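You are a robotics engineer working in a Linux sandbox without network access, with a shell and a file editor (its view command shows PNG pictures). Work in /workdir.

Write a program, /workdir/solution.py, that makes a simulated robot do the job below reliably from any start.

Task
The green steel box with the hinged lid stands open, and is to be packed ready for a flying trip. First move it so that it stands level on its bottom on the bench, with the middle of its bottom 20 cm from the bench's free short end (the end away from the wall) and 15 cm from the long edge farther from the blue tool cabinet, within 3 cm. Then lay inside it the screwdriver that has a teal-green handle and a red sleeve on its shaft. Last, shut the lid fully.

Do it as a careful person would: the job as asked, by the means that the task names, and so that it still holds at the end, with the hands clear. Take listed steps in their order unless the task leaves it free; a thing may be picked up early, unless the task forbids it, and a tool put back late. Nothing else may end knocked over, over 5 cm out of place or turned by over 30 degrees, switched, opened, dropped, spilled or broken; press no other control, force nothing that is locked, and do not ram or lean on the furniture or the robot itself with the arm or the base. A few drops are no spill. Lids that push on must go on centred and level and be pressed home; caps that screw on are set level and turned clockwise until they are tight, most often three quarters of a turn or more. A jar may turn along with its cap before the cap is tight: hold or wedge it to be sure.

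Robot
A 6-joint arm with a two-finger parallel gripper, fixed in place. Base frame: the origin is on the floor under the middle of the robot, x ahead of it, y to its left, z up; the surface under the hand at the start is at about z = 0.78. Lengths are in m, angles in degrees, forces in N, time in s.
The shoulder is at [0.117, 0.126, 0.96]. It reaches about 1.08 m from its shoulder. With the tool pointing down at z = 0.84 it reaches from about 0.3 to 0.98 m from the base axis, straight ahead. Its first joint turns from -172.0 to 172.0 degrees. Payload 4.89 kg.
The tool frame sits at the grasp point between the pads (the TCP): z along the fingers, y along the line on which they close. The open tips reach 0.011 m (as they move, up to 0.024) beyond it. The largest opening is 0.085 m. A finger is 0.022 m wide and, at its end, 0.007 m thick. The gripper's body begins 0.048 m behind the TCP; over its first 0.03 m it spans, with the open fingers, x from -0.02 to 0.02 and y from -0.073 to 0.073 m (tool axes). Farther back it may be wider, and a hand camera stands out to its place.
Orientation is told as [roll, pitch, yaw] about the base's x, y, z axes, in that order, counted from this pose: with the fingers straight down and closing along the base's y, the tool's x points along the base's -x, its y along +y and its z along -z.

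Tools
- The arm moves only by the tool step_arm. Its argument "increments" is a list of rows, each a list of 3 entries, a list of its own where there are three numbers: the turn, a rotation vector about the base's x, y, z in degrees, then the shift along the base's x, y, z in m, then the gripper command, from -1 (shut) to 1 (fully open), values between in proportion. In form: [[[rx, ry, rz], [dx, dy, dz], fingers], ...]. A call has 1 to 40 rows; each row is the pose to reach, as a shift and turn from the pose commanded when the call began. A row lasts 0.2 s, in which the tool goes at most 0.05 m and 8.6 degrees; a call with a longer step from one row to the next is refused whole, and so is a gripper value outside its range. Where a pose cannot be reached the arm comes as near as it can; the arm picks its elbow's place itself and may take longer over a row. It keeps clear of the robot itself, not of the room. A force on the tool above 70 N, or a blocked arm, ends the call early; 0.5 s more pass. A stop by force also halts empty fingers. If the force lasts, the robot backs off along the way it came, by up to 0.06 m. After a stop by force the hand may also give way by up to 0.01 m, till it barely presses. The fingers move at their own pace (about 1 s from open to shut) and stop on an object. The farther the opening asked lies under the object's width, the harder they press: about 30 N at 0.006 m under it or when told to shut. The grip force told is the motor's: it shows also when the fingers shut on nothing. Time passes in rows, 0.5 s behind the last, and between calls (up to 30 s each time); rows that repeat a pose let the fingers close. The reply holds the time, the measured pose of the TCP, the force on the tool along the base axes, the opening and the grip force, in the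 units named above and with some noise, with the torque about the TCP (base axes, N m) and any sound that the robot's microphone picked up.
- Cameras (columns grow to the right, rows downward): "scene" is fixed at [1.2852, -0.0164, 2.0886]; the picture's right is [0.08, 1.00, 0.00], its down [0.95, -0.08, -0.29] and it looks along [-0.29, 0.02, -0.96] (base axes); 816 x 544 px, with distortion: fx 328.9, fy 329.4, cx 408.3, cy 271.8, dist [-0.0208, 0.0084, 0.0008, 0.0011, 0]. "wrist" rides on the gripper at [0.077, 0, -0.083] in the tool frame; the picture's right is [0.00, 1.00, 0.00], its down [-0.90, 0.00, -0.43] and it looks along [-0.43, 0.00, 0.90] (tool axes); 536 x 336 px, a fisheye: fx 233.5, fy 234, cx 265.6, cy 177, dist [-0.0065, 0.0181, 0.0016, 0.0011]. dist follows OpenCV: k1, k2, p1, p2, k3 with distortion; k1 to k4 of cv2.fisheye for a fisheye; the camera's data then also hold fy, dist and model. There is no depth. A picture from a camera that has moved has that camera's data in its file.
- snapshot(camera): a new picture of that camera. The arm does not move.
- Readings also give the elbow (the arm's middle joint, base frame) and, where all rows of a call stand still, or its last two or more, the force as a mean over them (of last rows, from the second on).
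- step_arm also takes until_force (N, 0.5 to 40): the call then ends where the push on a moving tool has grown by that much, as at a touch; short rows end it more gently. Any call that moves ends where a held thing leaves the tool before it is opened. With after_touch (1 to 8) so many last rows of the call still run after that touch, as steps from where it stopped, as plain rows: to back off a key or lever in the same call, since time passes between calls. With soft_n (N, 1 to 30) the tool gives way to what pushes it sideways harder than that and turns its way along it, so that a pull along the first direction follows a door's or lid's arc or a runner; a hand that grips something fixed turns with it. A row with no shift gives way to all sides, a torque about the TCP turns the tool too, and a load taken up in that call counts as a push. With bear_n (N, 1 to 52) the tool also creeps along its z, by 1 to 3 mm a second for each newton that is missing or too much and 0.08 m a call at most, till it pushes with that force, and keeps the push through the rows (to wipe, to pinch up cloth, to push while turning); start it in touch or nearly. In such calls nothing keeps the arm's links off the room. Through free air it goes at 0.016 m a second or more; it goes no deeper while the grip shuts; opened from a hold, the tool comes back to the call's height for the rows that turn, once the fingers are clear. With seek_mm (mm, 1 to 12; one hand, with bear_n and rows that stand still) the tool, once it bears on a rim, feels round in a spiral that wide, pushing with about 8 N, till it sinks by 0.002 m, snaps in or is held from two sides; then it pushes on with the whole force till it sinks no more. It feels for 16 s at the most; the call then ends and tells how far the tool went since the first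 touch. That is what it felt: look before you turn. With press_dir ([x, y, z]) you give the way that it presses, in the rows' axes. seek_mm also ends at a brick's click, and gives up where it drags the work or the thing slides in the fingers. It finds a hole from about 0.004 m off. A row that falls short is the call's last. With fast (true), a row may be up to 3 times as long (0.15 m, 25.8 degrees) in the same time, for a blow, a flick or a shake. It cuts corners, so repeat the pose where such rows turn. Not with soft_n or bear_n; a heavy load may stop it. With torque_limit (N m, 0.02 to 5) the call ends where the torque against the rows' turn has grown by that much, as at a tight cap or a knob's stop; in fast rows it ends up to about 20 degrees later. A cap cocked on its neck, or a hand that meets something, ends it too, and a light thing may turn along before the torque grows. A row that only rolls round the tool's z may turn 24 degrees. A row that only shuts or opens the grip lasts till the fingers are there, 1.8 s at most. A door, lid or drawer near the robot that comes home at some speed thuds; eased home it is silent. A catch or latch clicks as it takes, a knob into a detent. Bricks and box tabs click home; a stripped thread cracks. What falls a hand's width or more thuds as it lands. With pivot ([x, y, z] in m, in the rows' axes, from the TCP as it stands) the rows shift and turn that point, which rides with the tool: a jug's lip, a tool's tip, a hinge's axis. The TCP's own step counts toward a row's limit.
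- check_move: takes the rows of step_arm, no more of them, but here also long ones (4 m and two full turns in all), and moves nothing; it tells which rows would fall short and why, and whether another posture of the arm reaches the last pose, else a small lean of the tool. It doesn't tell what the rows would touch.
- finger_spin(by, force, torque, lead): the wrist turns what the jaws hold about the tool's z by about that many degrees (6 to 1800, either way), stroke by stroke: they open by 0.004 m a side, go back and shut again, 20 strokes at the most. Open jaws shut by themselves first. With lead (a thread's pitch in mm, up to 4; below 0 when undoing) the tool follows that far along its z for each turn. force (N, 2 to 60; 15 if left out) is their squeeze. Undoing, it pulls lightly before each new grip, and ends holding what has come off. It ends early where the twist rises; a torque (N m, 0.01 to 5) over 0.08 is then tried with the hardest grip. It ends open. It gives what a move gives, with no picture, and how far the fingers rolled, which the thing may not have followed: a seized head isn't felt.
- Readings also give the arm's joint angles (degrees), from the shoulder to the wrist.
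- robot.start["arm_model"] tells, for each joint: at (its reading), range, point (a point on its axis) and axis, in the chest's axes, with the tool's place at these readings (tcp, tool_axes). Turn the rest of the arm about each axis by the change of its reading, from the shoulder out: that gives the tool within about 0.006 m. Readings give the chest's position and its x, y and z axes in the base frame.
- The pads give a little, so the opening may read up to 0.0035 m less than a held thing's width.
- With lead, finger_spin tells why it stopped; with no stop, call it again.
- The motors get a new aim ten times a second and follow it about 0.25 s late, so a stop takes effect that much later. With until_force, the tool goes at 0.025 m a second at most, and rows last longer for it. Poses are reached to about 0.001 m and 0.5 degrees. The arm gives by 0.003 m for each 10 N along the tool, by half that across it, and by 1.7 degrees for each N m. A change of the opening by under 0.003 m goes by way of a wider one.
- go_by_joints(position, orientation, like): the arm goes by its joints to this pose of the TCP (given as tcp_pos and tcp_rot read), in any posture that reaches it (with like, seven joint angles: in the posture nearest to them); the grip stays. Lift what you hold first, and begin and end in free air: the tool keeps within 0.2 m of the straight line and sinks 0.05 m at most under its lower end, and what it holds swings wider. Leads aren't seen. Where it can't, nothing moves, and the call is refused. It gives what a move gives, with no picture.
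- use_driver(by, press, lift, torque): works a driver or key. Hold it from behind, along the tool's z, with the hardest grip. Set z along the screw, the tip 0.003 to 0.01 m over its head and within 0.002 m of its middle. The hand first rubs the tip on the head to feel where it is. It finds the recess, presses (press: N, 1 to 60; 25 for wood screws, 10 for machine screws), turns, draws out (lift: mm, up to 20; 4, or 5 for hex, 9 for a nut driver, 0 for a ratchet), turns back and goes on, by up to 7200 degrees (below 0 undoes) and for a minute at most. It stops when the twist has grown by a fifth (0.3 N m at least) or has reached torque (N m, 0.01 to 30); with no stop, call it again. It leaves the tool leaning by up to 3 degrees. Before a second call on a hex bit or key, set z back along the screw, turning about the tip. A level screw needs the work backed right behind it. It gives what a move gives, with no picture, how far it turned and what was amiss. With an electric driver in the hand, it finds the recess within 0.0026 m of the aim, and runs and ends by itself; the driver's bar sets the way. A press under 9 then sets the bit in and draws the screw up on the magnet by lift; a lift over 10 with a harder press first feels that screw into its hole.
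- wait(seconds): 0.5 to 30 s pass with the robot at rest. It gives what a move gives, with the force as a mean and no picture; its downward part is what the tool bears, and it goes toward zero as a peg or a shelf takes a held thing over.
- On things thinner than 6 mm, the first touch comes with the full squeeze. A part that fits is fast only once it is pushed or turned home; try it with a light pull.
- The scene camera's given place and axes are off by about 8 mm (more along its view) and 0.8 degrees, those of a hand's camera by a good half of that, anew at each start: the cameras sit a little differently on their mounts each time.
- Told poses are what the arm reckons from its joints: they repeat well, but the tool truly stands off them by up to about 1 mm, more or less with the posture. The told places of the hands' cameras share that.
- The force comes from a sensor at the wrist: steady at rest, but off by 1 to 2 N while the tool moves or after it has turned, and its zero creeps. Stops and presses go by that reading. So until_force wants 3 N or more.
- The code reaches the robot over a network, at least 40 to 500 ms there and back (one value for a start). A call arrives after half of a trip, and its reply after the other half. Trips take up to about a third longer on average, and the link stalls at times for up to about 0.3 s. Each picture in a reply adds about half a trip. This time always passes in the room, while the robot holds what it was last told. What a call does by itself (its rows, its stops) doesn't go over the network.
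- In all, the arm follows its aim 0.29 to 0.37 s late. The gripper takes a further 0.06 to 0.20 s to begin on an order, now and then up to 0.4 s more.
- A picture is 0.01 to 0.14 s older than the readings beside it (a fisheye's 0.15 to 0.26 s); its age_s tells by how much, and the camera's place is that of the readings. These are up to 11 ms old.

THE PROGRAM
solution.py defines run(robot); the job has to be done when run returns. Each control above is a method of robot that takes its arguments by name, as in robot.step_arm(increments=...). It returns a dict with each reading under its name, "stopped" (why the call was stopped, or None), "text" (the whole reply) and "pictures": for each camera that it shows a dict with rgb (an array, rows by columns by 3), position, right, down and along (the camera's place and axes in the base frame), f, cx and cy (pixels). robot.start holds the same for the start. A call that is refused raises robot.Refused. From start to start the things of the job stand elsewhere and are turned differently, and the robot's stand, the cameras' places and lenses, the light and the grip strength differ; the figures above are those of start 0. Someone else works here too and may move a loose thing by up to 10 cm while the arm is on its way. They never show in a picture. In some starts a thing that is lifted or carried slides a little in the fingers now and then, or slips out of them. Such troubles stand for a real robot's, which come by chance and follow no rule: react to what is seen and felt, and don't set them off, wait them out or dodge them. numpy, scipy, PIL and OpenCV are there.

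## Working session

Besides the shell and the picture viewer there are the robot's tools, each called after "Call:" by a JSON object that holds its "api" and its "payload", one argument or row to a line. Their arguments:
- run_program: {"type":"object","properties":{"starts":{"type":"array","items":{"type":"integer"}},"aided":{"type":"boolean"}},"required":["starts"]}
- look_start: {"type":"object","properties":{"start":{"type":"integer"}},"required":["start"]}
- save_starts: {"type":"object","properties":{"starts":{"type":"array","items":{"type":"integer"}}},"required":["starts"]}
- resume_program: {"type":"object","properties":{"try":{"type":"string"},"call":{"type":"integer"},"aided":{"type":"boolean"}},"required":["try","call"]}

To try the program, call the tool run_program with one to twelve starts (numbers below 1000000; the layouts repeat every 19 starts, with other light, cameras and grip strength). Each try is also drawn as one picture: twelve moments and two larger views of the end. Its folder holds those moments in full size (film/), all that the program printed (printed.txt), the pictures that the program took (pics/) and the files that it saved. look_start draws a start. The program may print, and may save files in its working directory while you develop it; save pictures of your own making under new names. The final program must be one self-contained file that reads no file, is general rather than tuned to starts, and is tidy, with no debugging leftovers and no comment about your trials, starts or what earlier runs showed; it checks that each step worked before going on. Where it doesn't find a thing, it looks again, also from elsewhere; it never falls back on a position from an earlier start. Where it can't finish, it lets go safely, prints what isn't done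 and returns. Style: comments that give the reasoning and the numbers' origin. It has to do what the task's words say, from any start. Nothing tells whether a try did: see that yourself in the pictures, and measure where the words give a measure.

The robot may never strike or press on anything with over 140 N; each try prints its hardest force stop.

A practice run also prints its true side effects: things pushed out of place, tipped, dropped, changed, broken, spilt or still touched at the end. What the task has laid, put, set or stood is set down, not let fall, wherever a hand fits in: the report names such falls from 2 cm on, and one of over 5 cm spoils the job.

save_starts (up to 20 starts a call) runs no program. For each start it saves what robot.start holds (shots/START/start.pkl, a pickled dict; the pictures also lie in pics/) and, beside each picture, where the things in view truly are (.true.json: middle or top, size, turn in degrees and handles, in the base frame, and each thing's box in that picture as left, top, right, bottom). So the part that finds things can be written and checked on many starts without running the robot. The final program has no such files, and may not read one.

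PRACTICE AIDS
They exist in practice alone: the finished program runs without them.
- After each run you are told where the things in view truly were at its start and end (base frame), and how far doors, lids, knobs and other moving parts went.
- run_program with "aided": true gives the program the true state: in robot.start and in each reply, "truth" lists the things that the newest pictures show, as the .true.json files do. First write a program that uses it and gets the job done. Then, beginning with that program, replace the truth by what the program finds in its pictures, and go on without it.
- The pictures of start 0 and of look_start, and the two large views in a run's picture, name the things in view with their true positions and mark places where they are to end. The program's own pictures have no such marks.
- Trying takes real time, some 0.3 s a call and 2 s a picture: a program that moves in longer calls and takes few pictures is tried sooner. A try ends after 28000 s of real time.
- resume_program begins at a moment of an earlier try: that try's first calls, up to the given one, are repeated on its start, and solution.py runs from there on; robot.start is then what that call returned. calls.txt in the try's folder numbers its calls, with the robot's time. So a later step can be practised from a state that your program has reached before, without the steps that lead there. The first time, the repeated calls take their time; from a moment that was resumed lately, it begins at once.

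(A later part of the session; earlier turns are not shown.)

View /workdir/pics/m.png

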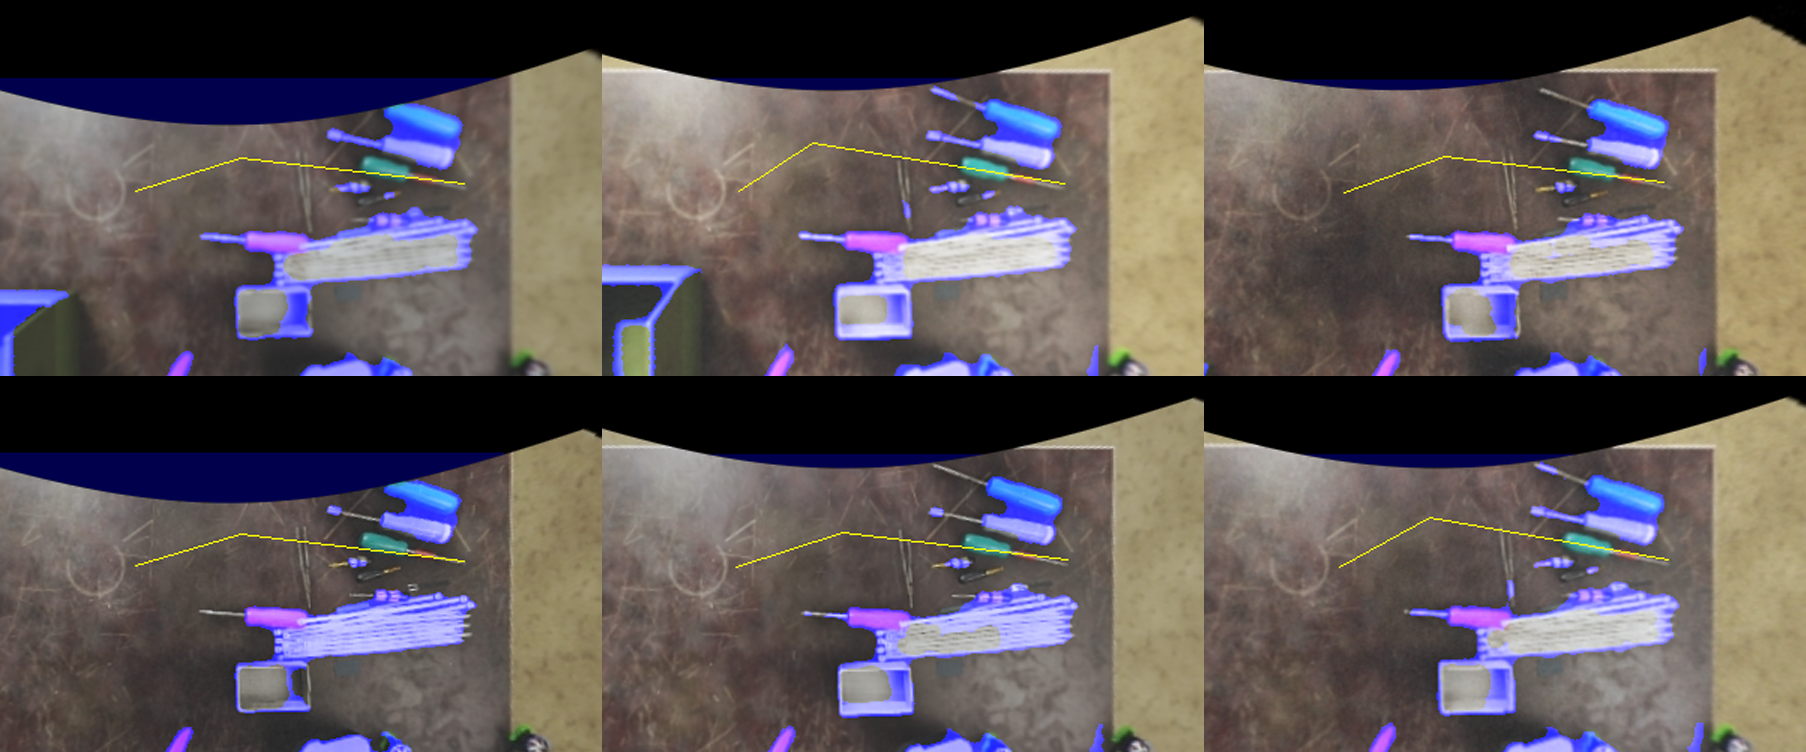

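```bash
cd /workdir && wc -l main.py dev_tail.py && sed -n 1,420p main.py
```

```text
 1107 main.py
   32 dev_tail.py
 1139 total
"""Pack the green steel box: set it at its place, lay the teal screwdriver in it, shut the lid.

Everything is found with the wrist camera. After a survey of the bench the program looks at the
box from above, does the first step that is still open, and looks again. So every step is checked
before the next begins, and whatever has been moved or has slipped meanwhile is put right.

Lengths are in m, angles in degrees, forces in N; places are in the robot's base frame.
"""
import math
from collections import namedtuple

import cv2
import numpy as np
from scipy.optimize import least_squares, minimize
from scipy.spatial.transform import Rotation

# ---- The task ----
BENCH_Z = 0.78
FROM_END, FROM_EDGE = 0.20, 0.15
# The task allows 3 cm and sight is good to about 7 mm. The box is set down to the tighter figure,
# so that the small shifts from packing it stay within the wider one.
PLACING_LIMIT, PLACED_LIMIT = 0.012, 0.020

# ---- The box, as measured. Its x runs along the hinge, its y towards the hinge. ----
BOX_HALF = np.array([0.105, 0.070])
BOX_HEIGHT = 0.075
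SHEET = 0.003                                # thickness of walls and bottom
RIM_Z = BENCH_Z + BOX_HEIGHT
HINGE = np.array([0.0, 0.0715, 0.076])       # from the middle of the bottom
LID_SIZE = np.array([0.105, 0.1415, 0.004])  # half length, width from the hinge, thickness
LID_BAR = np.array([0.0, 0.117, 0.030])      # the bar of its handle, in the lid's axes
LID_OPEN = 105.0                             # the lid rests against its stop here

# ---- The screwdriver, as measured. Places count from its middle towards the tip. ----
AXIS_Z = BENCH_Z + 0.011                     # it lies on a handle 22 mm thick
HANDLE_AT, HANDLE_SIZE = -0.039, (0.062, 0.026)
SLEEVE_AT = 0.015
HANDLE_GRIP = -0.036                         # about its centre of mass
SHAFT_GRIPS = (0.058, 0.050, 0.042)          # a 22 mm finger fits between sleeve and tip

# ---- The hand ----
WIDE = 0.085
TIP_REACH = 0.0245                           # nearly shut, the tips reach this far past the TCP
TRAVEL_Z = 1.07                              # tips 5 cm over the top of the open lid
PINCH_REACH = 0.93                           # the arm reaches 0.98 with the tool straight down
TOUCH = 5.0                                  # well over the 1 to 2 N that the sensor errs in motion
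DOWN = (0, 0, 0)

# Places to look from. The first three see the same stretch of bench with the hand turned
# differently, which calibrating needs; the others cover the rest of the arm's reach.
LOOKOUTS = (((0.60, 0.30, 1.10), (0, 0, -70)), ((0.66, 0.22, 1.15), (0, 0, 0)),
            ((0.62, 0.12, 1.12), (0, 0, 90)), ((0.80, -0.05, 1.15), (0, -15, 0)),
            ((0.50, -0.10, 1.15), (0, 0, -30)), ((0.52, 0.45, 1.08), (0, 0, 40)),
            ((0.74, 0.42, 1.10), (0, -10, 20)))

Box = namedtuple('Box', 'x y yaw lid')
Driver = namedtuple('Driver', 'middle yaw')  # yaw: the way that its tip points
Grip = namedtuple('Grip', 'at lean')         # where along the screwdriver; the hand's roll about it


class Retry(Exception):
    """A step did not go as planned: free the hand, look again and go on from there."""


class GiveUp(Exception):
    """The job can't be finished."""


# ---------------------------------------------------------------- geometry

def vec(x, y, z):
    return np.array([x, y, z], float)


def at_z(point, z):
    return vec(point[0], point[1], z)


def apart(a, b):
    """Distance on the level."""
    return math.hypot(a[0] - b[0], a[1] - b[1])


def heading(yaw):
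    return vec(math.cos(math.radians(yaw)), math.sin(math.radians(yaw)), 0)


def bearing(direction):
    return math.degrees(math.atan2(direction[1], direction[0]))


def wrap(angle, period=360):
    return (angle + period / 2) % period - period / 2


def within_wrist(yaw, position):
    """The last joint has under a full turn. Its middle is about at the bearing of the hand."""
    return bearing(position) + wrap(yaw - bearing(position))


def turned(axes, angles):
    return Rotation.from_euler(axes, angles, degrees=True).as_matrix()


def tool_axes(angles):
    return turned('xyz', angles) @ np.diag([-1.0, 1.0, -1.0])


def lid_axes(angle):
    """In the box's axes: along the hinge, from the hinge to the free edge, out of the lid's top."""
    c, s = math.cos(math.radians(angle)), math.sin(math.radians(angle))
    return np.array([[1, 0, 0], [0, -c, s], [0, s, c]]).T


def grid(middle, half, cell, yaw=0):
    """Points on a level rectangle; rows advance along yaw, columns to the left of it."""
    ahead, left = (cell * np.arange(-round(h / cell), round(h / cell) + 1) for h in half)
    return middle + ahead[:, None, None] * heading(yaw) + left[None, :, None] * heading(yaw + 90)


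def hits_block(origin, rays, low, high):
    """Which of the rays (3 by n) pass through the block between the corners low and high."""
    with np.errstate(divide='ignore', invalid='ignore'):
        a = np.float32(low - origin)[:, None] / rays
        b = np.float32(high - origin)[:, None] / rays
    return np.maximum(a, b).min(0) > np.maximum(np.minimum(a, b).max(0), 0)


def morph(mask, operation, size):
    disc = cv2.getStructuringElement(cv2.MORPH_ELLIPSE, (size, size))
    return cv2.morphologyEx(mask.astype(np.uint8), operation, disc) > 0


def patches(mask, least, most=math.inf):
    """The connected parts of a mask that have that many cells, the largest first."""
    count, labels, stats, _ = cv2.connectedComponentsWithStats(mask.astype(np.uint8))
    sizes = stats[:, cv2.CC_STAT_AREA]
    return [labels == i for i in np.argsort(-sizes) if i and least <= sizes[i] <= most]


# ---------------------------------------------------------------- the wrist camera

class Camera:
    """The fisheye that took a picture. mount corrects its told place (m) and turn (rad)."""

    def __init__(self, picture, mount):
        told = np.array([picture[axis] for axis in ('right', 'down', 'along')]).T
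        told = Rotation.from_matrix(told)
        self.origin = picture['position'] + told.apply(mount[:3])
        self.axes = (told * Rotation.from_rotvec(mount[3:])).as_matrix()
        self.focal = np.array([picture['f'], picture['fy']])
        self.centre = np.array([picture['cx'], picture['cy']])
        self.dist = picture['dist']

    def bend(self, angle):
        return angle * (1 + sum(k * angle ** (2 * i + 2) for i, k in enumerate(self.dist)))

    def project(self, points):
        local = (points - self.origin) @ self.axes
        radius = np.maximum(np.hypot(local[..., 0], local[..., 1]), 1e-9)
        scale = self.bend(np.arctan2(radius, local[..., 2])) / radius
        return self.centre + self.focal * local[..., :2] * scale[..., None]

    def rays_through(self, pixels):
        offset = (pixels - self.centre) / self.focal
        radius = np.maximum(np.linalg.norm(offset, axis=-1, keepdims=True), 1e-9)
        table = np.linspace(0, 1.5, 300)
        angle = np.interp(radius, self.bend(table), table)
        return np.concatenate([offset * np.sin(angle) / radius, np.cos(angle)], -1) @ self.axes.T

    def meet_level(self, rays, z):
        return self.origin + rays * (z - self.origin[2]) / rays[..., 2:]


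class View(Camera):
    """A picture with true colours, each pixel's ray, and which pixels show the room."""

    def __init__(self, picture, readings, mount, gain):
        super().__init__(picture, mount)
        self.picture, self.readings = picture, readings
        self.rgb = np.float32(picture['rgb'] * gain)
        rows, columns = self.rgb.shape[:2]
        pixels = np.stack(np.meshgrid(np.arange(columns), np.arange(rows)), -1)
        self.rays = np.float32(self.rays_through(pixels))
        self.hand = self.hand_outline()
        # Outside the lens's circle the picture is black; the deepest shadow still reads about 30.
        lens = morph(cv2.blur(picture['rgb'].max(2), (3, 3)) > 14, cv2.MORPH_ERODE, 7)
        self.clear = lens & ~self.hand

    def hand_outline(self):
        """Each finger with its links is a wedge that widens back from the tip."""
        axes = tool_axes(self.readings['tcp_rot'])
        origin, rays = (self.origin - self.readings['tcp_pos']) @ axes, self.rays @ axes
        half = self.readings['opening'] / 2
        tip = 0.026 - 0.013 * (2 * half / WIDE) ** 2   # the tips swing back as they open
        hand = np.zeros(rays.shape[:2], bool)
        for x in (-0.012, 0.002, 0.016):               # cuts through the fingers' width
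            cut = origin + rays * (x - origin[0]) / np.minimum(rays[..., :1], -1e-6)
            side, back = abs(cut[..., 1]), tip - cut[..., 2]
            inner = half - 0.002 - 0.4 * np.maximum(back - 0.04, 0)
            hand |= (back > 0) & (side > inner) & (side < half + 0.006 + 0.6 * back)
        return hand

    def channels(self, blur):
        return np.moveaxis(cv2.GaussianBlur(self.rgb, (0, 0), blur), -1, 0)

    def sample(self, image, points):
        """An image of this view's size, read off at a grid of points: a map seen from above."""
        pixels = np.float32(self.project(points))
        return cv2.remap(np.float32(image), pixels[..., 0], pixels[..., 1], cv2.INTER_LINEAR)


def white_gain(views):
    """Factors for red, green and blue that undo the colour cast. The hand is a neutral grey."""
    pixels = np.concatenate([v.picture['rgb'][morph(v.hand, cv2.MORPH_ERODE, 25)] for v in views])
    pixels = pixels[(pixels[:, 1] > 20) & (pixels[:, 1] < 110)].astype(float)
    tints = pixels / pixels[:, 1:2]
    grey = pixels[abs(tints - np.median(tints, 0)).max(1) < 0.1].mean(0)
    return grey[1] / grey


def shared_features(views, middle):
    """For each two views, the pixels at which both show the same spot of the bench."""
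    cell = 0.0012                                      # about a pixel's size on the bench
    points = grid(middle, (0.36, 0.48), cell)
    sift = cv2.SIFT_create(contrastThreshold=0.008)    # low enough for the bench's scratches
    found = []
    for index, view in enumerate(views):
        grey = np.uint8(np.clip(view.sample(view.rgb.mean(2), points), 0, 255))
        seen = morph(view.sample(view.clear, points) > 0.5, cv2.MORPH_ERODE, 15)
        keys = list({key.pt: key for key in sift.detect(grey, np.uint8(seen))}.values())
        for key in keys:
            key.angle = 0                              # all the maps lie the same way up
        if len(keys) > 1:
            keys, looks = sift.compute(grey, keys)
            spots = points[0, 0] + cell * np.array([(k.pt[1], k.pt[0], 0) for k in keys])
            found.append((index, spots, view.project(spots), looks))
    pairs = []
    for n, (i, spots_i, pixels_i, looks_i) in enumerate(found):
        for j, spots_j, pixels_j, looks_j in found[:n]:
            near = np.uint8(np.linalg.norm(spots_i[:, None] - spots_j, axis=-1) < 0.035)
            good = [m[0] for m in cv2.BFMatcher().knnMatch(looks_i, looks_j, 2, mask=near)
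                    if len(m) == 2 and m[0].distance < 0.7 * m[1].distance]
            if len(good) >= 20:
                pairs.append((i, j, pixels_i[[m.queryIdx for m in good]],
                              pixels_j[[m.trainIdx for m in good]]))
    return pairs


def calibrate(views, middle):
    """How the camera truly sits on its mount: so that all views agree about the bench's marks."""
    pairs = shared_features(views, middle)
    if len(pairs) < 2:
        return None

    def misfit(mount, noise):
        cameras = [Camera(view.picture, mount) for view in views]
        errors = [mount[:3] / 0.005, mount[3:] / 0.008]    # how far off the mount usually is
        for i, j, pixels_i, pixels_j in pairs:
            rays_i, rays_j = cameras[i].rays_through(pixels_i), cameras[j].rays_through(pixels_j)
            gap = cameras[i].meet_level(rays_i, BENCH_Z) - cameras[j].meet_level(rays_j, BENCH_Z)
            # A mark on top of a thing is displaced only along the parallax. Taken apart like
            # this, the robust loss drops that half of it and keeps the other.
            parallax = rays_i / rays_i[:, 2:] - rays_j / rays_j[:, 2:]
            parallax /= np.linalg.norm(parallax, axis=1, keepdims=True)
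            errors += [(gap * parallax).sum(1) / noise, np.cross(gap, parallax)[:, 2] / noise]
        return np.concatenate(errors)

    mount = np.zeros(6)
    for noise in (0.003, 0.0007):
        mount = least_squares(misfit, mount, args=(noise,), loss='cauchy', x_scale=0.005).x
    return mount


# ---------------------------------------------------------------- finding the bench

class Bench:
    """The bench's free end and long edges, as distances along its own directions."""

    def __init__(self, yaw, end, right, left):
        self.yaw, self.end, self.right, self.left = yaw, end, right, left
        self.along, self.across = heading(yaw), heading(yaw + 90)

    def depth(self, points):
        """How far inside the nearest edge the points lie."""
        side = points @ self.across
        return np.minimum.reduce([points @ self.along - self.end, side - self.right, self.left - side])


def find_bench(views, middle):
    """The three straight lines where the tan floor gives way to the dark top.

    An end with floor beyond it is the free one.
    """
    cell = 0.002
    points = grid(middle, (0.5, 0.7), cell)
    slope, looks = np.zeros(points.shape), np.zeros(points.shape[:2])
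    for view in views:
        r, g, b = view.channels(0.5)
        # Green exceeds blue by 25 and more on the floor and by about 10 on the bench. The box,
        # known by more green than red, is left out.
        floor = cv2.GaussianBlur(view.sample(np.clip((g - b - 10) / 15, 0, 1), points), (0, 0), 1.5)
        seen = morph(view.sample(view.clear & (r > g - 2), points) > 0.5, cv2.MORPH_ERODE, 7)
        slope[..., :2] += np.stack(np.gradient(floor), -1) * seen[..., None]
        looks += seen
    slope /= np.maximum(looks, 1)[..., None]
    sloping = abs(slope).max(-1) > 0.01
    points, slope = points[sloping], slope[sloping]

    def best_edge(inward):
        """The length and place of the longest edge square to that direction."""
        places = points @ inward
        bins = np.round((places - places.min()) / cell).astype(int)
        votes = np.convolve(np.bincount(bins, -slope @ inward), [.5, 1, 1, 1, 1, 1, .5], 'same')
        return cell * votes.max(), places.min() + cell * votes.argmax()

    yaws = np.arange(-30, 30.1, 0.5)
    edges = np.array([[best_edge(heading(yaw + turn)) for turn in (0, 90, -90)] for yaw in yaws])
    best = edges[..., 0].sum(1).argmax()
    lengths, (end, right, left) = edges[best].T
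    # Nothing on the bench has a straight tan border 12 cm long.
    return Bench(yaws[best], end, right, -left) if lengths.min() > 0.12 and -left - right > 0.4 else None


def find_goal(views, bench):
    """Where the box belongs. The cabinet is the one large deep blue thing beside the bench.

    The task leaves the box's heading free. It is set with its hinge to the near edge, so that it
    opens towards the tools and the screwdriver need not be lifted high over the lid.
    """
    on_right = on_left = 0
    for view in views:
        r, g, b = view.channels(0.5)
        blue = (b - r > 0.35 * b) & (b - g > 0.25 * b) & (b > 50) & (view.rays[..., 2] < -0.1)
        side = view.meet_level(view.rays[blue], BENCH_Z) @ bench.across
        on_right += (side < bench.right).sum()
        on_left += (side > bench.left).sum()
    if max(on_right, on_left) < 100 + 3 * min(on_right, on_left):
        return None
    side, turn = (bench.right + FROM_EDGE, 180) if on_left > on_right else (bench.left - FROM_EDGE, 0)
    middle = (bench.end + FROM_END) * bench.along + side * bench.across
    return Box(middle[0], middle[1], bench.yaw + turn, LID_OPEN)


# ---------------------------------------------------------------- finding the box

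def box_colour(view):
    """Per pixel 1 for the box's olive green, -1 for other colours, 0 where one can't tell.

    Deep shadow has no colour and so counts for neither side.
    """
    r, g, b = view.channels(0.8)
    olive = np.clip(np.minimum(g - r, g - b - 0.13 * (g - 45)) / 5, -1, 1)
    olive[(g > 1.45 * r) | ~view.clear] = 0    # vivid greens are things that may hide the box
    return olive


def box_patch(view):
    """The largest olive patch, less thin things like propellers; None if there is none."""
    found = patches(morph(box_colour(view) > 0.5, cv2.MORPH_OPEN, 7), 300)
    return found[0] if found else None


def spot_box(views):
    """About where the box stands, by the view that shows the most of it."""
    seen = [(view, patch) for view in views if (patch := box_patch(view)) is not None]
    if not seen:
        return None
    view, patch = max(seen, key=lambda pair: pair[1].sum())
    ray = view.rays[patch].mean(0)
    return view.meet_level(ray, RIM_Z) if ray[2] < -0.3 else None


def box_outline(origin, rays, box):
    """Which of the rays (3 by n) meet the box or its lid."""
    axes, lid = turned('z', box[2]), lid_axes(box[3])
    origin, rays = (origin - at_z(box, BENCH_Z)) @ axes, np.float32(axes.T) @ rays
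    return (hits_block(origin, rays, vec(*-BOX_HALF, 0), vec(*BOX_HALF, BOX_HEIGHT))
            | hits_block((origin - HINGE) @ lid, np.float32(lid.T) @ rays,
                         vec(-LID_SIZE[0], 0, 0), LID_SIZE))


def gap_to_box(points, box):
    """Level distance from the box. The open lid and its handle add 7 cm on the hinge's side."""
    local = (points - at_z(box, 0)) @ turned('z', box.yaw)
    outside = abs(local[..., :2] - [0, 0.035]) - BOX_HALF - [0, 0.035]
    return np.linalg.norm(np.maximum(outside, 0), axis=-1)


def fit_box(views, guesses):
    """The pose whose outline takes in the most olive and the least else; None if it fits ill."""
    colours = [box_colour(view) for view in views]

    def improve(starts, stride, size):
        some = np.s_[::stride, ::stride]
        data = [(view.origin, view.rays[some][view.clear[some]].T.copy(),
                 cv2.blur(colour, (stride | 1, stride | 1))[some][view.clear[some]])
                for view, colour in zip(views, colours)]
        # 2.5 mm of shift and a degree of turn move the outline about equally far.
        simplex = size * np.vstack([np.zeros(4), np.diag([1, 1, 400, 400])])
        fits = [minimize(lambda box: -sum(c @ box_outline(o, d, box) for o, d, c in data), start,
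                         method='Nelder-Mead',
                         options=dict(initial_simplex=simplex + start, xatol=0.1, fatol=2, maxfev=250))
                for start in starts]
        return min(fits, key=lambda fit: fit.fun).x

    box = improve(guesses, 6, 0.02)
    # A simplex tends to stall in the valley along which shift and lid angle make up for each
    # other, so it is set up afresh several times, to both sides.
    for stride, size in ((3, -0.008), (3, 0.006), (2, -0.004), (2, 0.002)):
        box = improve([box], stride, size)
    for view, colour in zip(views, colours):
        inside = box_outline(view.origin, view.rays.reshape(-1, 3).T, box).reshape(colour.shape)
        inside &= view.clear
        patch = box_patch(view)
        # The handle and a screwdriver inside make up a few hundredths of other colours.
        if inside.sum() < 2000 or (colour[inside] < -0.8).mean() > 0.08:
            return None
        if patch is not None and (patch & ~inside).sum() > 0.05 * inside.sum():
            return None
```

```bash
cd /workdir && sed -n 420,800p main.py
```

```text
            return None
    return Box(box[0], box[1], wrap(box[2]), max(box[3], 0.0))


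def find_box(view, last):
    """The box in a view from above, tried first where it was last seen."""
    box = fit_box([view], [last]) if last else None
    spot = spot_box([view])
    if box is None and spot is not None:
        box = fit_box([view], [Box(*(spot - 0.03 * heading(yaw + 90))[:2], yaw, lid)
                               for yaw in range(0, 360, 45) for lid in (LID_OPEN, 5)])
    if box and last and box.lid < 20:
        # Shut, its outline doesn't show which side the hinge is on.
        box = box._replace(yaw=last.yaw + wrap(box.yaw - last.yaw, 180))
    return box


# ---------------------------------------------------------------- finding the screwdriver

def driver_colours(view):
    """Teal pixels (green and blue about level, which rules out the blue tools) and red ones."""
    r, g, b = view.channels(0.6)
    teal = (g - r > np.maximum(0.22 * g, 12)) & (b - r > 0.55 * (g - r)) & (b - r < 1.12 * (g - r))
    red = (r - g > np.maximum(0.27 * r, 16)) & (g - b < 0.35 * (r - g))
    return teal & view.clear, red & view.clear


def find_driver(view, near, reach):
    """A teal handle with a red sleeve in line with it, lying within reach of a place."""
    cell = max(0.0006, reach / 450)
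    points = grid(at_z(near, AXIS_Z), (reach, reach), cell)
    teal, red = (morph(view.sample(mask, points) > 0.5, cv2.MORPH_CLOSE, 3)
                 for mask in driver_colours(view))
    # From above the handle covers 14 cm2 and the sleeve 2; either may be partly hidden.
    sleeves = [points[patch] for patch in patches(red, 0.4e-4 / cell**2, 4.5e-4 / cell**2)]
    for patch in patches(teal, 3e-4 / cell**2, 26e-4 / cell**2):
        handle = points[patch]
        for sleeve in sleeves:
            between = sleeve.mean(0) - handle.mean(0)
            yaw = bearing(between)
            across = heading(yaw + 90)
            if (0.6 < np.linalg.norm(between) / (SLEEVE_AT - HANDLE_AT) < 1.25
                    and (handle @ across).std() < 0.009 and (sleeve @ across).std() < 0.004):
                return Driver(sleeve.mean(0) - SLEEVE_AT * heading(yaw), yaw)
    return None


def driver_in_box(view, box):
    """Whether teal shows over the box's bottom, as much as a fifth of the handle."""
    cell = 0.001
    points = grid(at_z(box, AXIS_Z + SHEET), BOX_HALF - SHEET, cell, box.yaw)
    return view.sample(driver_colours(view)[0], points).sum() * cell**2 > 3e-4


# ---------------------------------------------------------------- room on the bench

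def map_things(view, points, driver, bench):
    """On a grid: 1 where anything but the screwdriver lies, 0 on bare bench, 0.3 where unseen."""
    cell = apart(points[0, 0], points[0, 1])
    # Things have sharp outlines, of 12 grey levels a pixel and more. Glare and shadows are soft,
    # and opening the picture takes out the thin bright scratches.
    plain = cv2.GaussianBlur(cv2.morphologyEx(view.rgb, cv2.MORPH_OPEN, np.ones((3, 3))), (0, 0), 1.1)
    slope = np.hypot(*np.gradient(plain, axis=(0, 1))).max(-1)
    labels = cv2.connectedComponents(np.uint8(slope > 7))[1]
    outlines = view.sample(np.isin(labels, labels[slope > 12]), points) > 0.5
    seen = view.sample(morph(view.clear, cv2.MORPH_ERODE, 9), points) > 0.5
    on_bench = bench.depth(points) > 0.012
    local = abs((points - driver.middle) @ turned('z', driver.yaw) - vec(HANDLE_AT, 0, 0))[..., :2]
    blur = 5 * cell
    itself = (local < np.divide(HANDLE_SIZE, 2) + blur).all(-1) | (local < [0.11 + blur, 0.003 + blur]).all(-1)
    things = morph(outlines & seen & on_bench & ~itself, cv2.MORPH_CLOSE, round(0.016 / cell) | 1)
    for hollow in patches(~things, 1, 12e-4 / cell**2):    # the plain tops of thick things
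        things |= hollow
    return np.float32(morph(things, cv2.MORPH_ERODE, 3) & ~itself) + 0.3 * np.float32(on_bench & ~seen)


class Surroundings:
    """What lies round the screwdriver, and where that leaves room for the hand.

    Places are (ahead, left) from the screwdriver's middle; overlaps with things are in mm2.
    """
    HALF = (0.24, 0.19)

    def __init__(self, view, driver, bench, box, felt):
        self.driver, self.bench, self.box = driver, bench, box
        points = grid(at_z(driver.middle, BENCH_Z + 0.005), self.HALF, 0.001, driver.yaw)
        self.things = map_things(view, points, driver, bench)
        self.things[gap_to_box(points, box) == 0] = 1
        for spot in felt:
            self.things[np.linalg.norm((points - spot)[..., :2], axis=-1) < 0.010] = 1
        self.sums = cv2.integral(self.things)

    def place(self, ahead, left):
        return self.driver.middle + ahead * heading(self.driver.yaw) + left * heading(self.driver.yaw + 90)

    def under(self, ahead, left, size):
        """The overlap with a rectangle of that length and width."""
        rows, columns = (np.clip(np.round(1000 * (half + middle + np.array([-0.5, 0.5]) * extent)),
                                 0, 2000 * half).astype(int)
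                         for half, middle, extent in zip(self.HALF, (ahead, left), size))
        return np.diff(np.diff(self.sums[np.ix_(rows, columns)], axis=0), axis=1).item()

    def upright_fits(self, ahead, left):
        """At the height of the box's rim the hand spans 22 mm along and 70 mm to each side."""
        middle = np.linspace(self.place(ahead, left - 0.048), self.place(ahead, left + 0.048), 5)
        return gap_to_box(middle, self.box).min() > 0.022

    def beside_handle(self, ahead=0.0, left=0.0, spare=0.0):
        """Open fingers at the handle take up 12 to 34 mm on each side of its axis."""
        if not self.upright_fits(HANDLE_GRIP + ahead, left):
            return math.inf
        return sum(self.under(HANDLE_GRIP + ahead, left + side, (0.026 + 2 * spare, 0.022 + 2 * spare))
                   for side in (-0.023, 0.023))

    def shaft_grip(self):
        """Where fingers on the shaft have the most room, and how the hand must lean there."""
        at = min(SHAFT_GRIPS, key=lambda at: self.under(at, 0, (0.026, 0.050)))
        if self.upright_fits(at, 0):
            return Grip(at, 0)
        # The hand's flank slopes by 28 degrees, so leaning that much it stands flush with a wall.
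        right, left = (gap_to_box(self.place(at, side), self.box) for side in (-0.03, 0.03))
        return Grip(at, 28 if right > left else -28)

    def best_slide(self):
        """The shift, by the shaft, that frees the handle best, and what is then in the way."""
        at, options = self.shaft_grip().at, [(math.inf, math.inf, None)]
        for ahead in np.arange(-0.12, 0.131, 0.01):
            for left in np.arange(-0.08, 0.081, 0.005):
                # The weight is in the handle, which has to stay well on the bench.
                if self.bench.depth(self.place(HANDLE_AT + ahead, left)) < 0.05:
                    continue
                on_way = max(self.under(at + part * ahead, part * left, (0.026, 0.036))
                             + self.under(HANDLE_AT + part * ahead, part * left, HANDLE_SIZE)
                             for part in np.linspace(0.1, 1, 10))
                overlap = on_way + self.beside_handle(ahead, left)
                # Among free places one with room to spare is better, and then a near one.
                rank = overlap + 0.2 * self.beside_handle(ahead, left, 0.008) + 200 * math.hypot(ahead, left)
                options.append((rank, overlap, self.place(ahead, left) - self.driver.middle))
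        _, overlap, shift = min(options, key=lambda option: option[0])
        return shift, overlap


def plan_route(view, driver, bench, box, start, end):
    """A corner for the way between two poses (x, y, yaw) of the screwdriver's handle.

    It keeps its heading up to the corner and turns after it. The way is chosen to lead over bare
    bench and clear of the edges, where a slip does no harm. None if the box bars every way.
    """
    cell = 0.002
    points = grid(at_z((start + end) / 2, BENCH_Z + 0.005), (0.45, 0.45), cell)
    # A short fall ends within 2 or 3 cm; one off the bench can't be made good.
    harm = map_things(view, points, driver, bench) + 3 * (bench.depth(points) < 0.05)
    harm = cv2.GaussianBlur(np.float32(harm), (0, 0), 0.015 / cell)

    def harm_at(places):
        cells = np.clip(np.round((places - points[0, 0]) / cell).astype(int), 0, len(harm) - 1)
        return harm[cells[..., 0], cells[..., 1]]

    corners = points[25:-25:10, 25:-25:10].reshape(-1, 3).copy()
    corners[:, 2] = start[2]
    cost = np.zeros(len(corners))
    for a, b in ((start, corners), (corners, end)):
        poses = np.linspace(a + 0 * b, b, 40)
        turn = np.radians(poses[..., 2])
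        handle = poses * [1, 1, 0]
        shaft = handle + 0.09 * np.stack([np.cos(turn), np.sin(turn), 0 * turn], -1)
        length = np.linalg.norm((b - a) * [1, 1, 0.001], axis=-1)    # a degree is like a millimetre
        cost += length * (harm_at(handle) + 0.3 * harm_at(shaft) + 0.05).mean(0)
        cost[np.minimum(gap_to_box(handle, box) - 0.025, gap_to_box(shaft, box) - 0.002).min(0) < 0] = np.inf
    return corners[cost.argmin()] if np.isfinite(cost.min()) else None


# ---------------------------------------------------------------- moving the arm

class Arm:
    """Moves to poses given as a position and [roll, pitch, yaw]."""

    def __init__(self, robot):
        self.robot, self.readings, self.grip = robot, robot.start, 1.0

    @property
    def position(self):
        return np.array(self.readings['tcp_pos'])

    @property
    def angles(self):
        return np.array(self.readings['tcp_rot'])

    @property
    def opening(self):
        return self.readings['opening']

    def follow(self, poses, **options):
        """One row for each pose, 40 to a call. Tells whether they all ran."""
        for first in range(0, len(poses), 40):
            back = tool_axes(self.angles).T
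            rows = [[Rotation.from_matrix(tool_axes(angles) @ back).as_rotvec(degrees=True).tolist(),
                     (position - self.position).tolist(), self.grip]
                    for position, angles in poses[first:first + 40]]
            self.readings = self.robot.step_arm(increments=rows, **options)
            if self.readings['stopped']:
                return False
        return True

    def line(self, position, angles, step, **options):
        """Goes straight, at most step and 7 degrees in a row. Tells whether it got there."""
        start, end = (np.r_[p, a[:2], within_wrist(a[2], p)]
                      for p, a in ((self.position, self.angles), (position, angles)))
        count = math.ceil(max(np.linalg.norm((end - start)[:3]) / step,
                              np.linalg.norm((end - start)[3:]) / 7, 1))
        return self.follow([(pose[:3], pose[3:]) for pose in np.linspace(start, end, count + 1)[1:]],
                           **options)

    def go(self, position, angles=None, opening=None, step=0.04):
        """A move through free air."""
        if opening is not None:
            self.grip = 2 * opening / WIDE - 1
        if not self.line(position, self.angles if angles is None else angles, step):
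            raise Retry(f'a move was cut short ({self.readings["stopped"]})')
        if np.linalg.norm(self.position - position) > 0.012:
            raise Retry('the arm fell short of its aim')

    def feel(self, position, angles=None, force=TOUCH, step=0.005):
        """A slow move that ends at a touch. Tells whether the way was free."""
        return self.line(position, self.angles if angles is None else angles, step, until_force=force)

    def rise(self, z=TRAVEL_Z):
        if self.position[2] < z - 0.005:
            self.go(at_z(self.position, z), step=0.03)

    def fingers(self, opening):
        """Opens to that width; 0 grips."""
        self.grip = 2 * opening / WIDE - 1
        # Word of a thing that has slipped out can come late and cut this call short.
        if not self.follow([(self.position, self.angles)]):
            self.follow([(self.position, self.angles)])

    def settle(self):
        """Fresh readings at rest; by then a picture, being a little old, shows this pose too."""
        self.readings = self.robot.wait(seconds=0.5)
        return self.readings


# ---------------------------------------------------------------- the job

class Job:
    def __init__(self, robot):
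        self.robot, self.arm = robot, Arm(robot)
        self.mount, self.gain = np.zeros(6), np.ones(3)
        self.bench = self.goal = None
        self.box = self.box_spot = self.driver = None    # as last seen
        self.felt = []                                   # where fingers came down on something
        self.let_go = None                               # how to get the hand free just now
        self.placed = self.packed = self.shut = False

    # ---- looking ----

    def look(self):
        readings = self.arm.settle()
        picture = self.robot.snapshot(camera='wrist')['pictures']['wrist']
        return View(picture, readings, self.mount, self.gain)

    def lookouts(self):
        for position, angles in LOOKOUTS:
            self.arm.rise()
            self.arm.go(np.array(position), angles, WIDE)
            yield self.look()

    def survey(self):
        """Calibrates the camera and finds the bench, the goal, and about where the things are."""
        middle = at_z(np.mean([position for position, _ in LOOKOUTS[:3]], 0), BENCH_Z)
        views = []
        for view in self.lookouts():
            views.append(view)
            mount = calibrate(views, middle) if len(views) >= 3 else None
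            if mount is None:
                continue
            self.mount, self.gain = mount, white_gain(views)
            views = [View(v.picture, v.readings, self.mount, self.gain) for v in views]
            self.bench = find_bench(views, middle)
            self.goal = find_goal(views, self.bench) if self.bench else None
            if self.goal is not None:
                self.box_spot = spot_box(views)
                self.driver = self.spot_driver(views)
                return
        raise GiveUp("the bench's edges and the cabinet could not be made out")

    @staticmethod
    def spot_driver(views):
        found = (find_driver(view, view.readings['tcp_pos'], 0.45) for view in views)
        return next((driver for driver in found if driver), None)

    def look_at_box(self):
        """Finds the box from above, and returns that view."""
        others = self.lookouts()
        for _ in range(len(LOOKOUTS) + 3):
            if self.box_spot is None:
                view = next(others, None)
                if view is None:
                    break
                self.box_spot = spot_box([view])
                continue
            # The camera sits behind the fingers, so the hand goes a little past the box. Where
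            # that is too far out, it leans to look ahead instead.
            aim = self.box_spot
            short = max(aim[0] + 0.03 - 0.84, 0)
            self.arm.rise()
            self.arm.go(vec(aim[0] + 0.03 - short, aim[1], 1.12), (0, -min(70 * short, 25), 0), WIDE)
            view = self.look()
            box = find_box(view, self.box)
            self.box_spot = at_z(box, RIM_Z) if box else spot_box([view])
            if box and apart(box, aim) < 0.06:
                self.box = box
                return view
            if not box and self.box_spot is not None and apart(self.box_spot, aim) < 0.03:
                self.box_spot = None
        raise GiveUp('the box was not found standing on the bench')

    def check_box(self):
        """A look from close by. It sees too little of the lid to tell its angle."""
        view = self.look()
        seen = fit_box([view], [self.box])
        if not seen or apart(seen, self.box) > 0.010 or abs(wrap(seen.yaw - self.box.yaw)) > 5:
            raise Retry('the box is no longer where it was')
        return view, seen._replace(lid=self.box.lid)

    def look_at_driver(self):
        """Finds the screwdriver from above, the hand in line with it, and returns that view."""
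        others = self.lookouts()
        for _ in range(len(LOOKOUTS) + 3):
            if self.driver is None:
                view = next(others, None)
                if view is None:
                    break
                self.driver = self.spot_driver([view])
                continue
            aim = self.driver
            over = aim.middle + 0.03 * heading(aim.yaw)
            # Within 25 cm of the box the hand has to stay over the height of the lid.
            if min(apart(over, self.box), apart(self.arm.position, self.box)) < 0.25:
                self.arm.rise()
                self.arm.go(at_z(over, TRAVEL_Z), (0, 0, aim.yaw), WIDE)
            self.arm.go(at_z(over, 0.96 if apart(over, self.box) > 0.25 else TRAVEL_Z), (0, 0, aim.yaw), WIDE)
            view = self.look()
            self.driver = find_driver(view, aim.middle, 0.2)
            if self.driver and apart(self.driver.middle, aim.middle) < 0.03 and abs(wrap(self.driver.yaw - aim.yaw)) < 20:
                return view
        raise Retry('the screwdriver was not found on the bench')

    # ---- moving the box ----

    def leave_box(self):
        """Opens the fingers at the box's wall and goes straight up, past the lid."""
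        self.arm.fingers(0.045)
        self.arm.rise()

    def set_box_down(self, empty):
        """Lowers the box until the hand bears no more than it did when empty, and lets go."""
        arm, lowest = self.arm, RIM_Z - 0.025
        # The sagging far end touches first, so the last of the way goes in small steps, by weight.
        for step in range(15):
            if arm.settle()['force'][2] > empty - 0.7 or arm.position[2] < lowest:
                break
            arm.feel(arm.position - vec(0, 0, 0.002 if step else 0.012), force=8, step=0.002)
        self.box_spot = arm.position
        self.leave_box()

    def move_box(self):
        """Carries the box by the end wall that is nearer to the robot."""
        arm = self.arm
        side = -1 if heading(self.box.yaw) @ at_z(self.box, 0) > 0 else 1

        def wall(middle, yaw, z):
            return at_z(middle, z) + side * (BOX_HALF[0] - SHEET / 2) * heading(yaw)

        if apart(wall(self.box, self.box.yaw, 0), (0, 0)) > PINCH_REACH:
            return self.pull_box(side)
        # Turned like this the fingers straddle the wall and the camera is away from the lid.
        arm.go(wall(self.box, self.box.yaw, TRAVEL_Z), (0, 0, self.box.yaw + 90), 0.047)
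        self.let_go = self.leave_box
        grip_z = RIM_Z - 0.015
```

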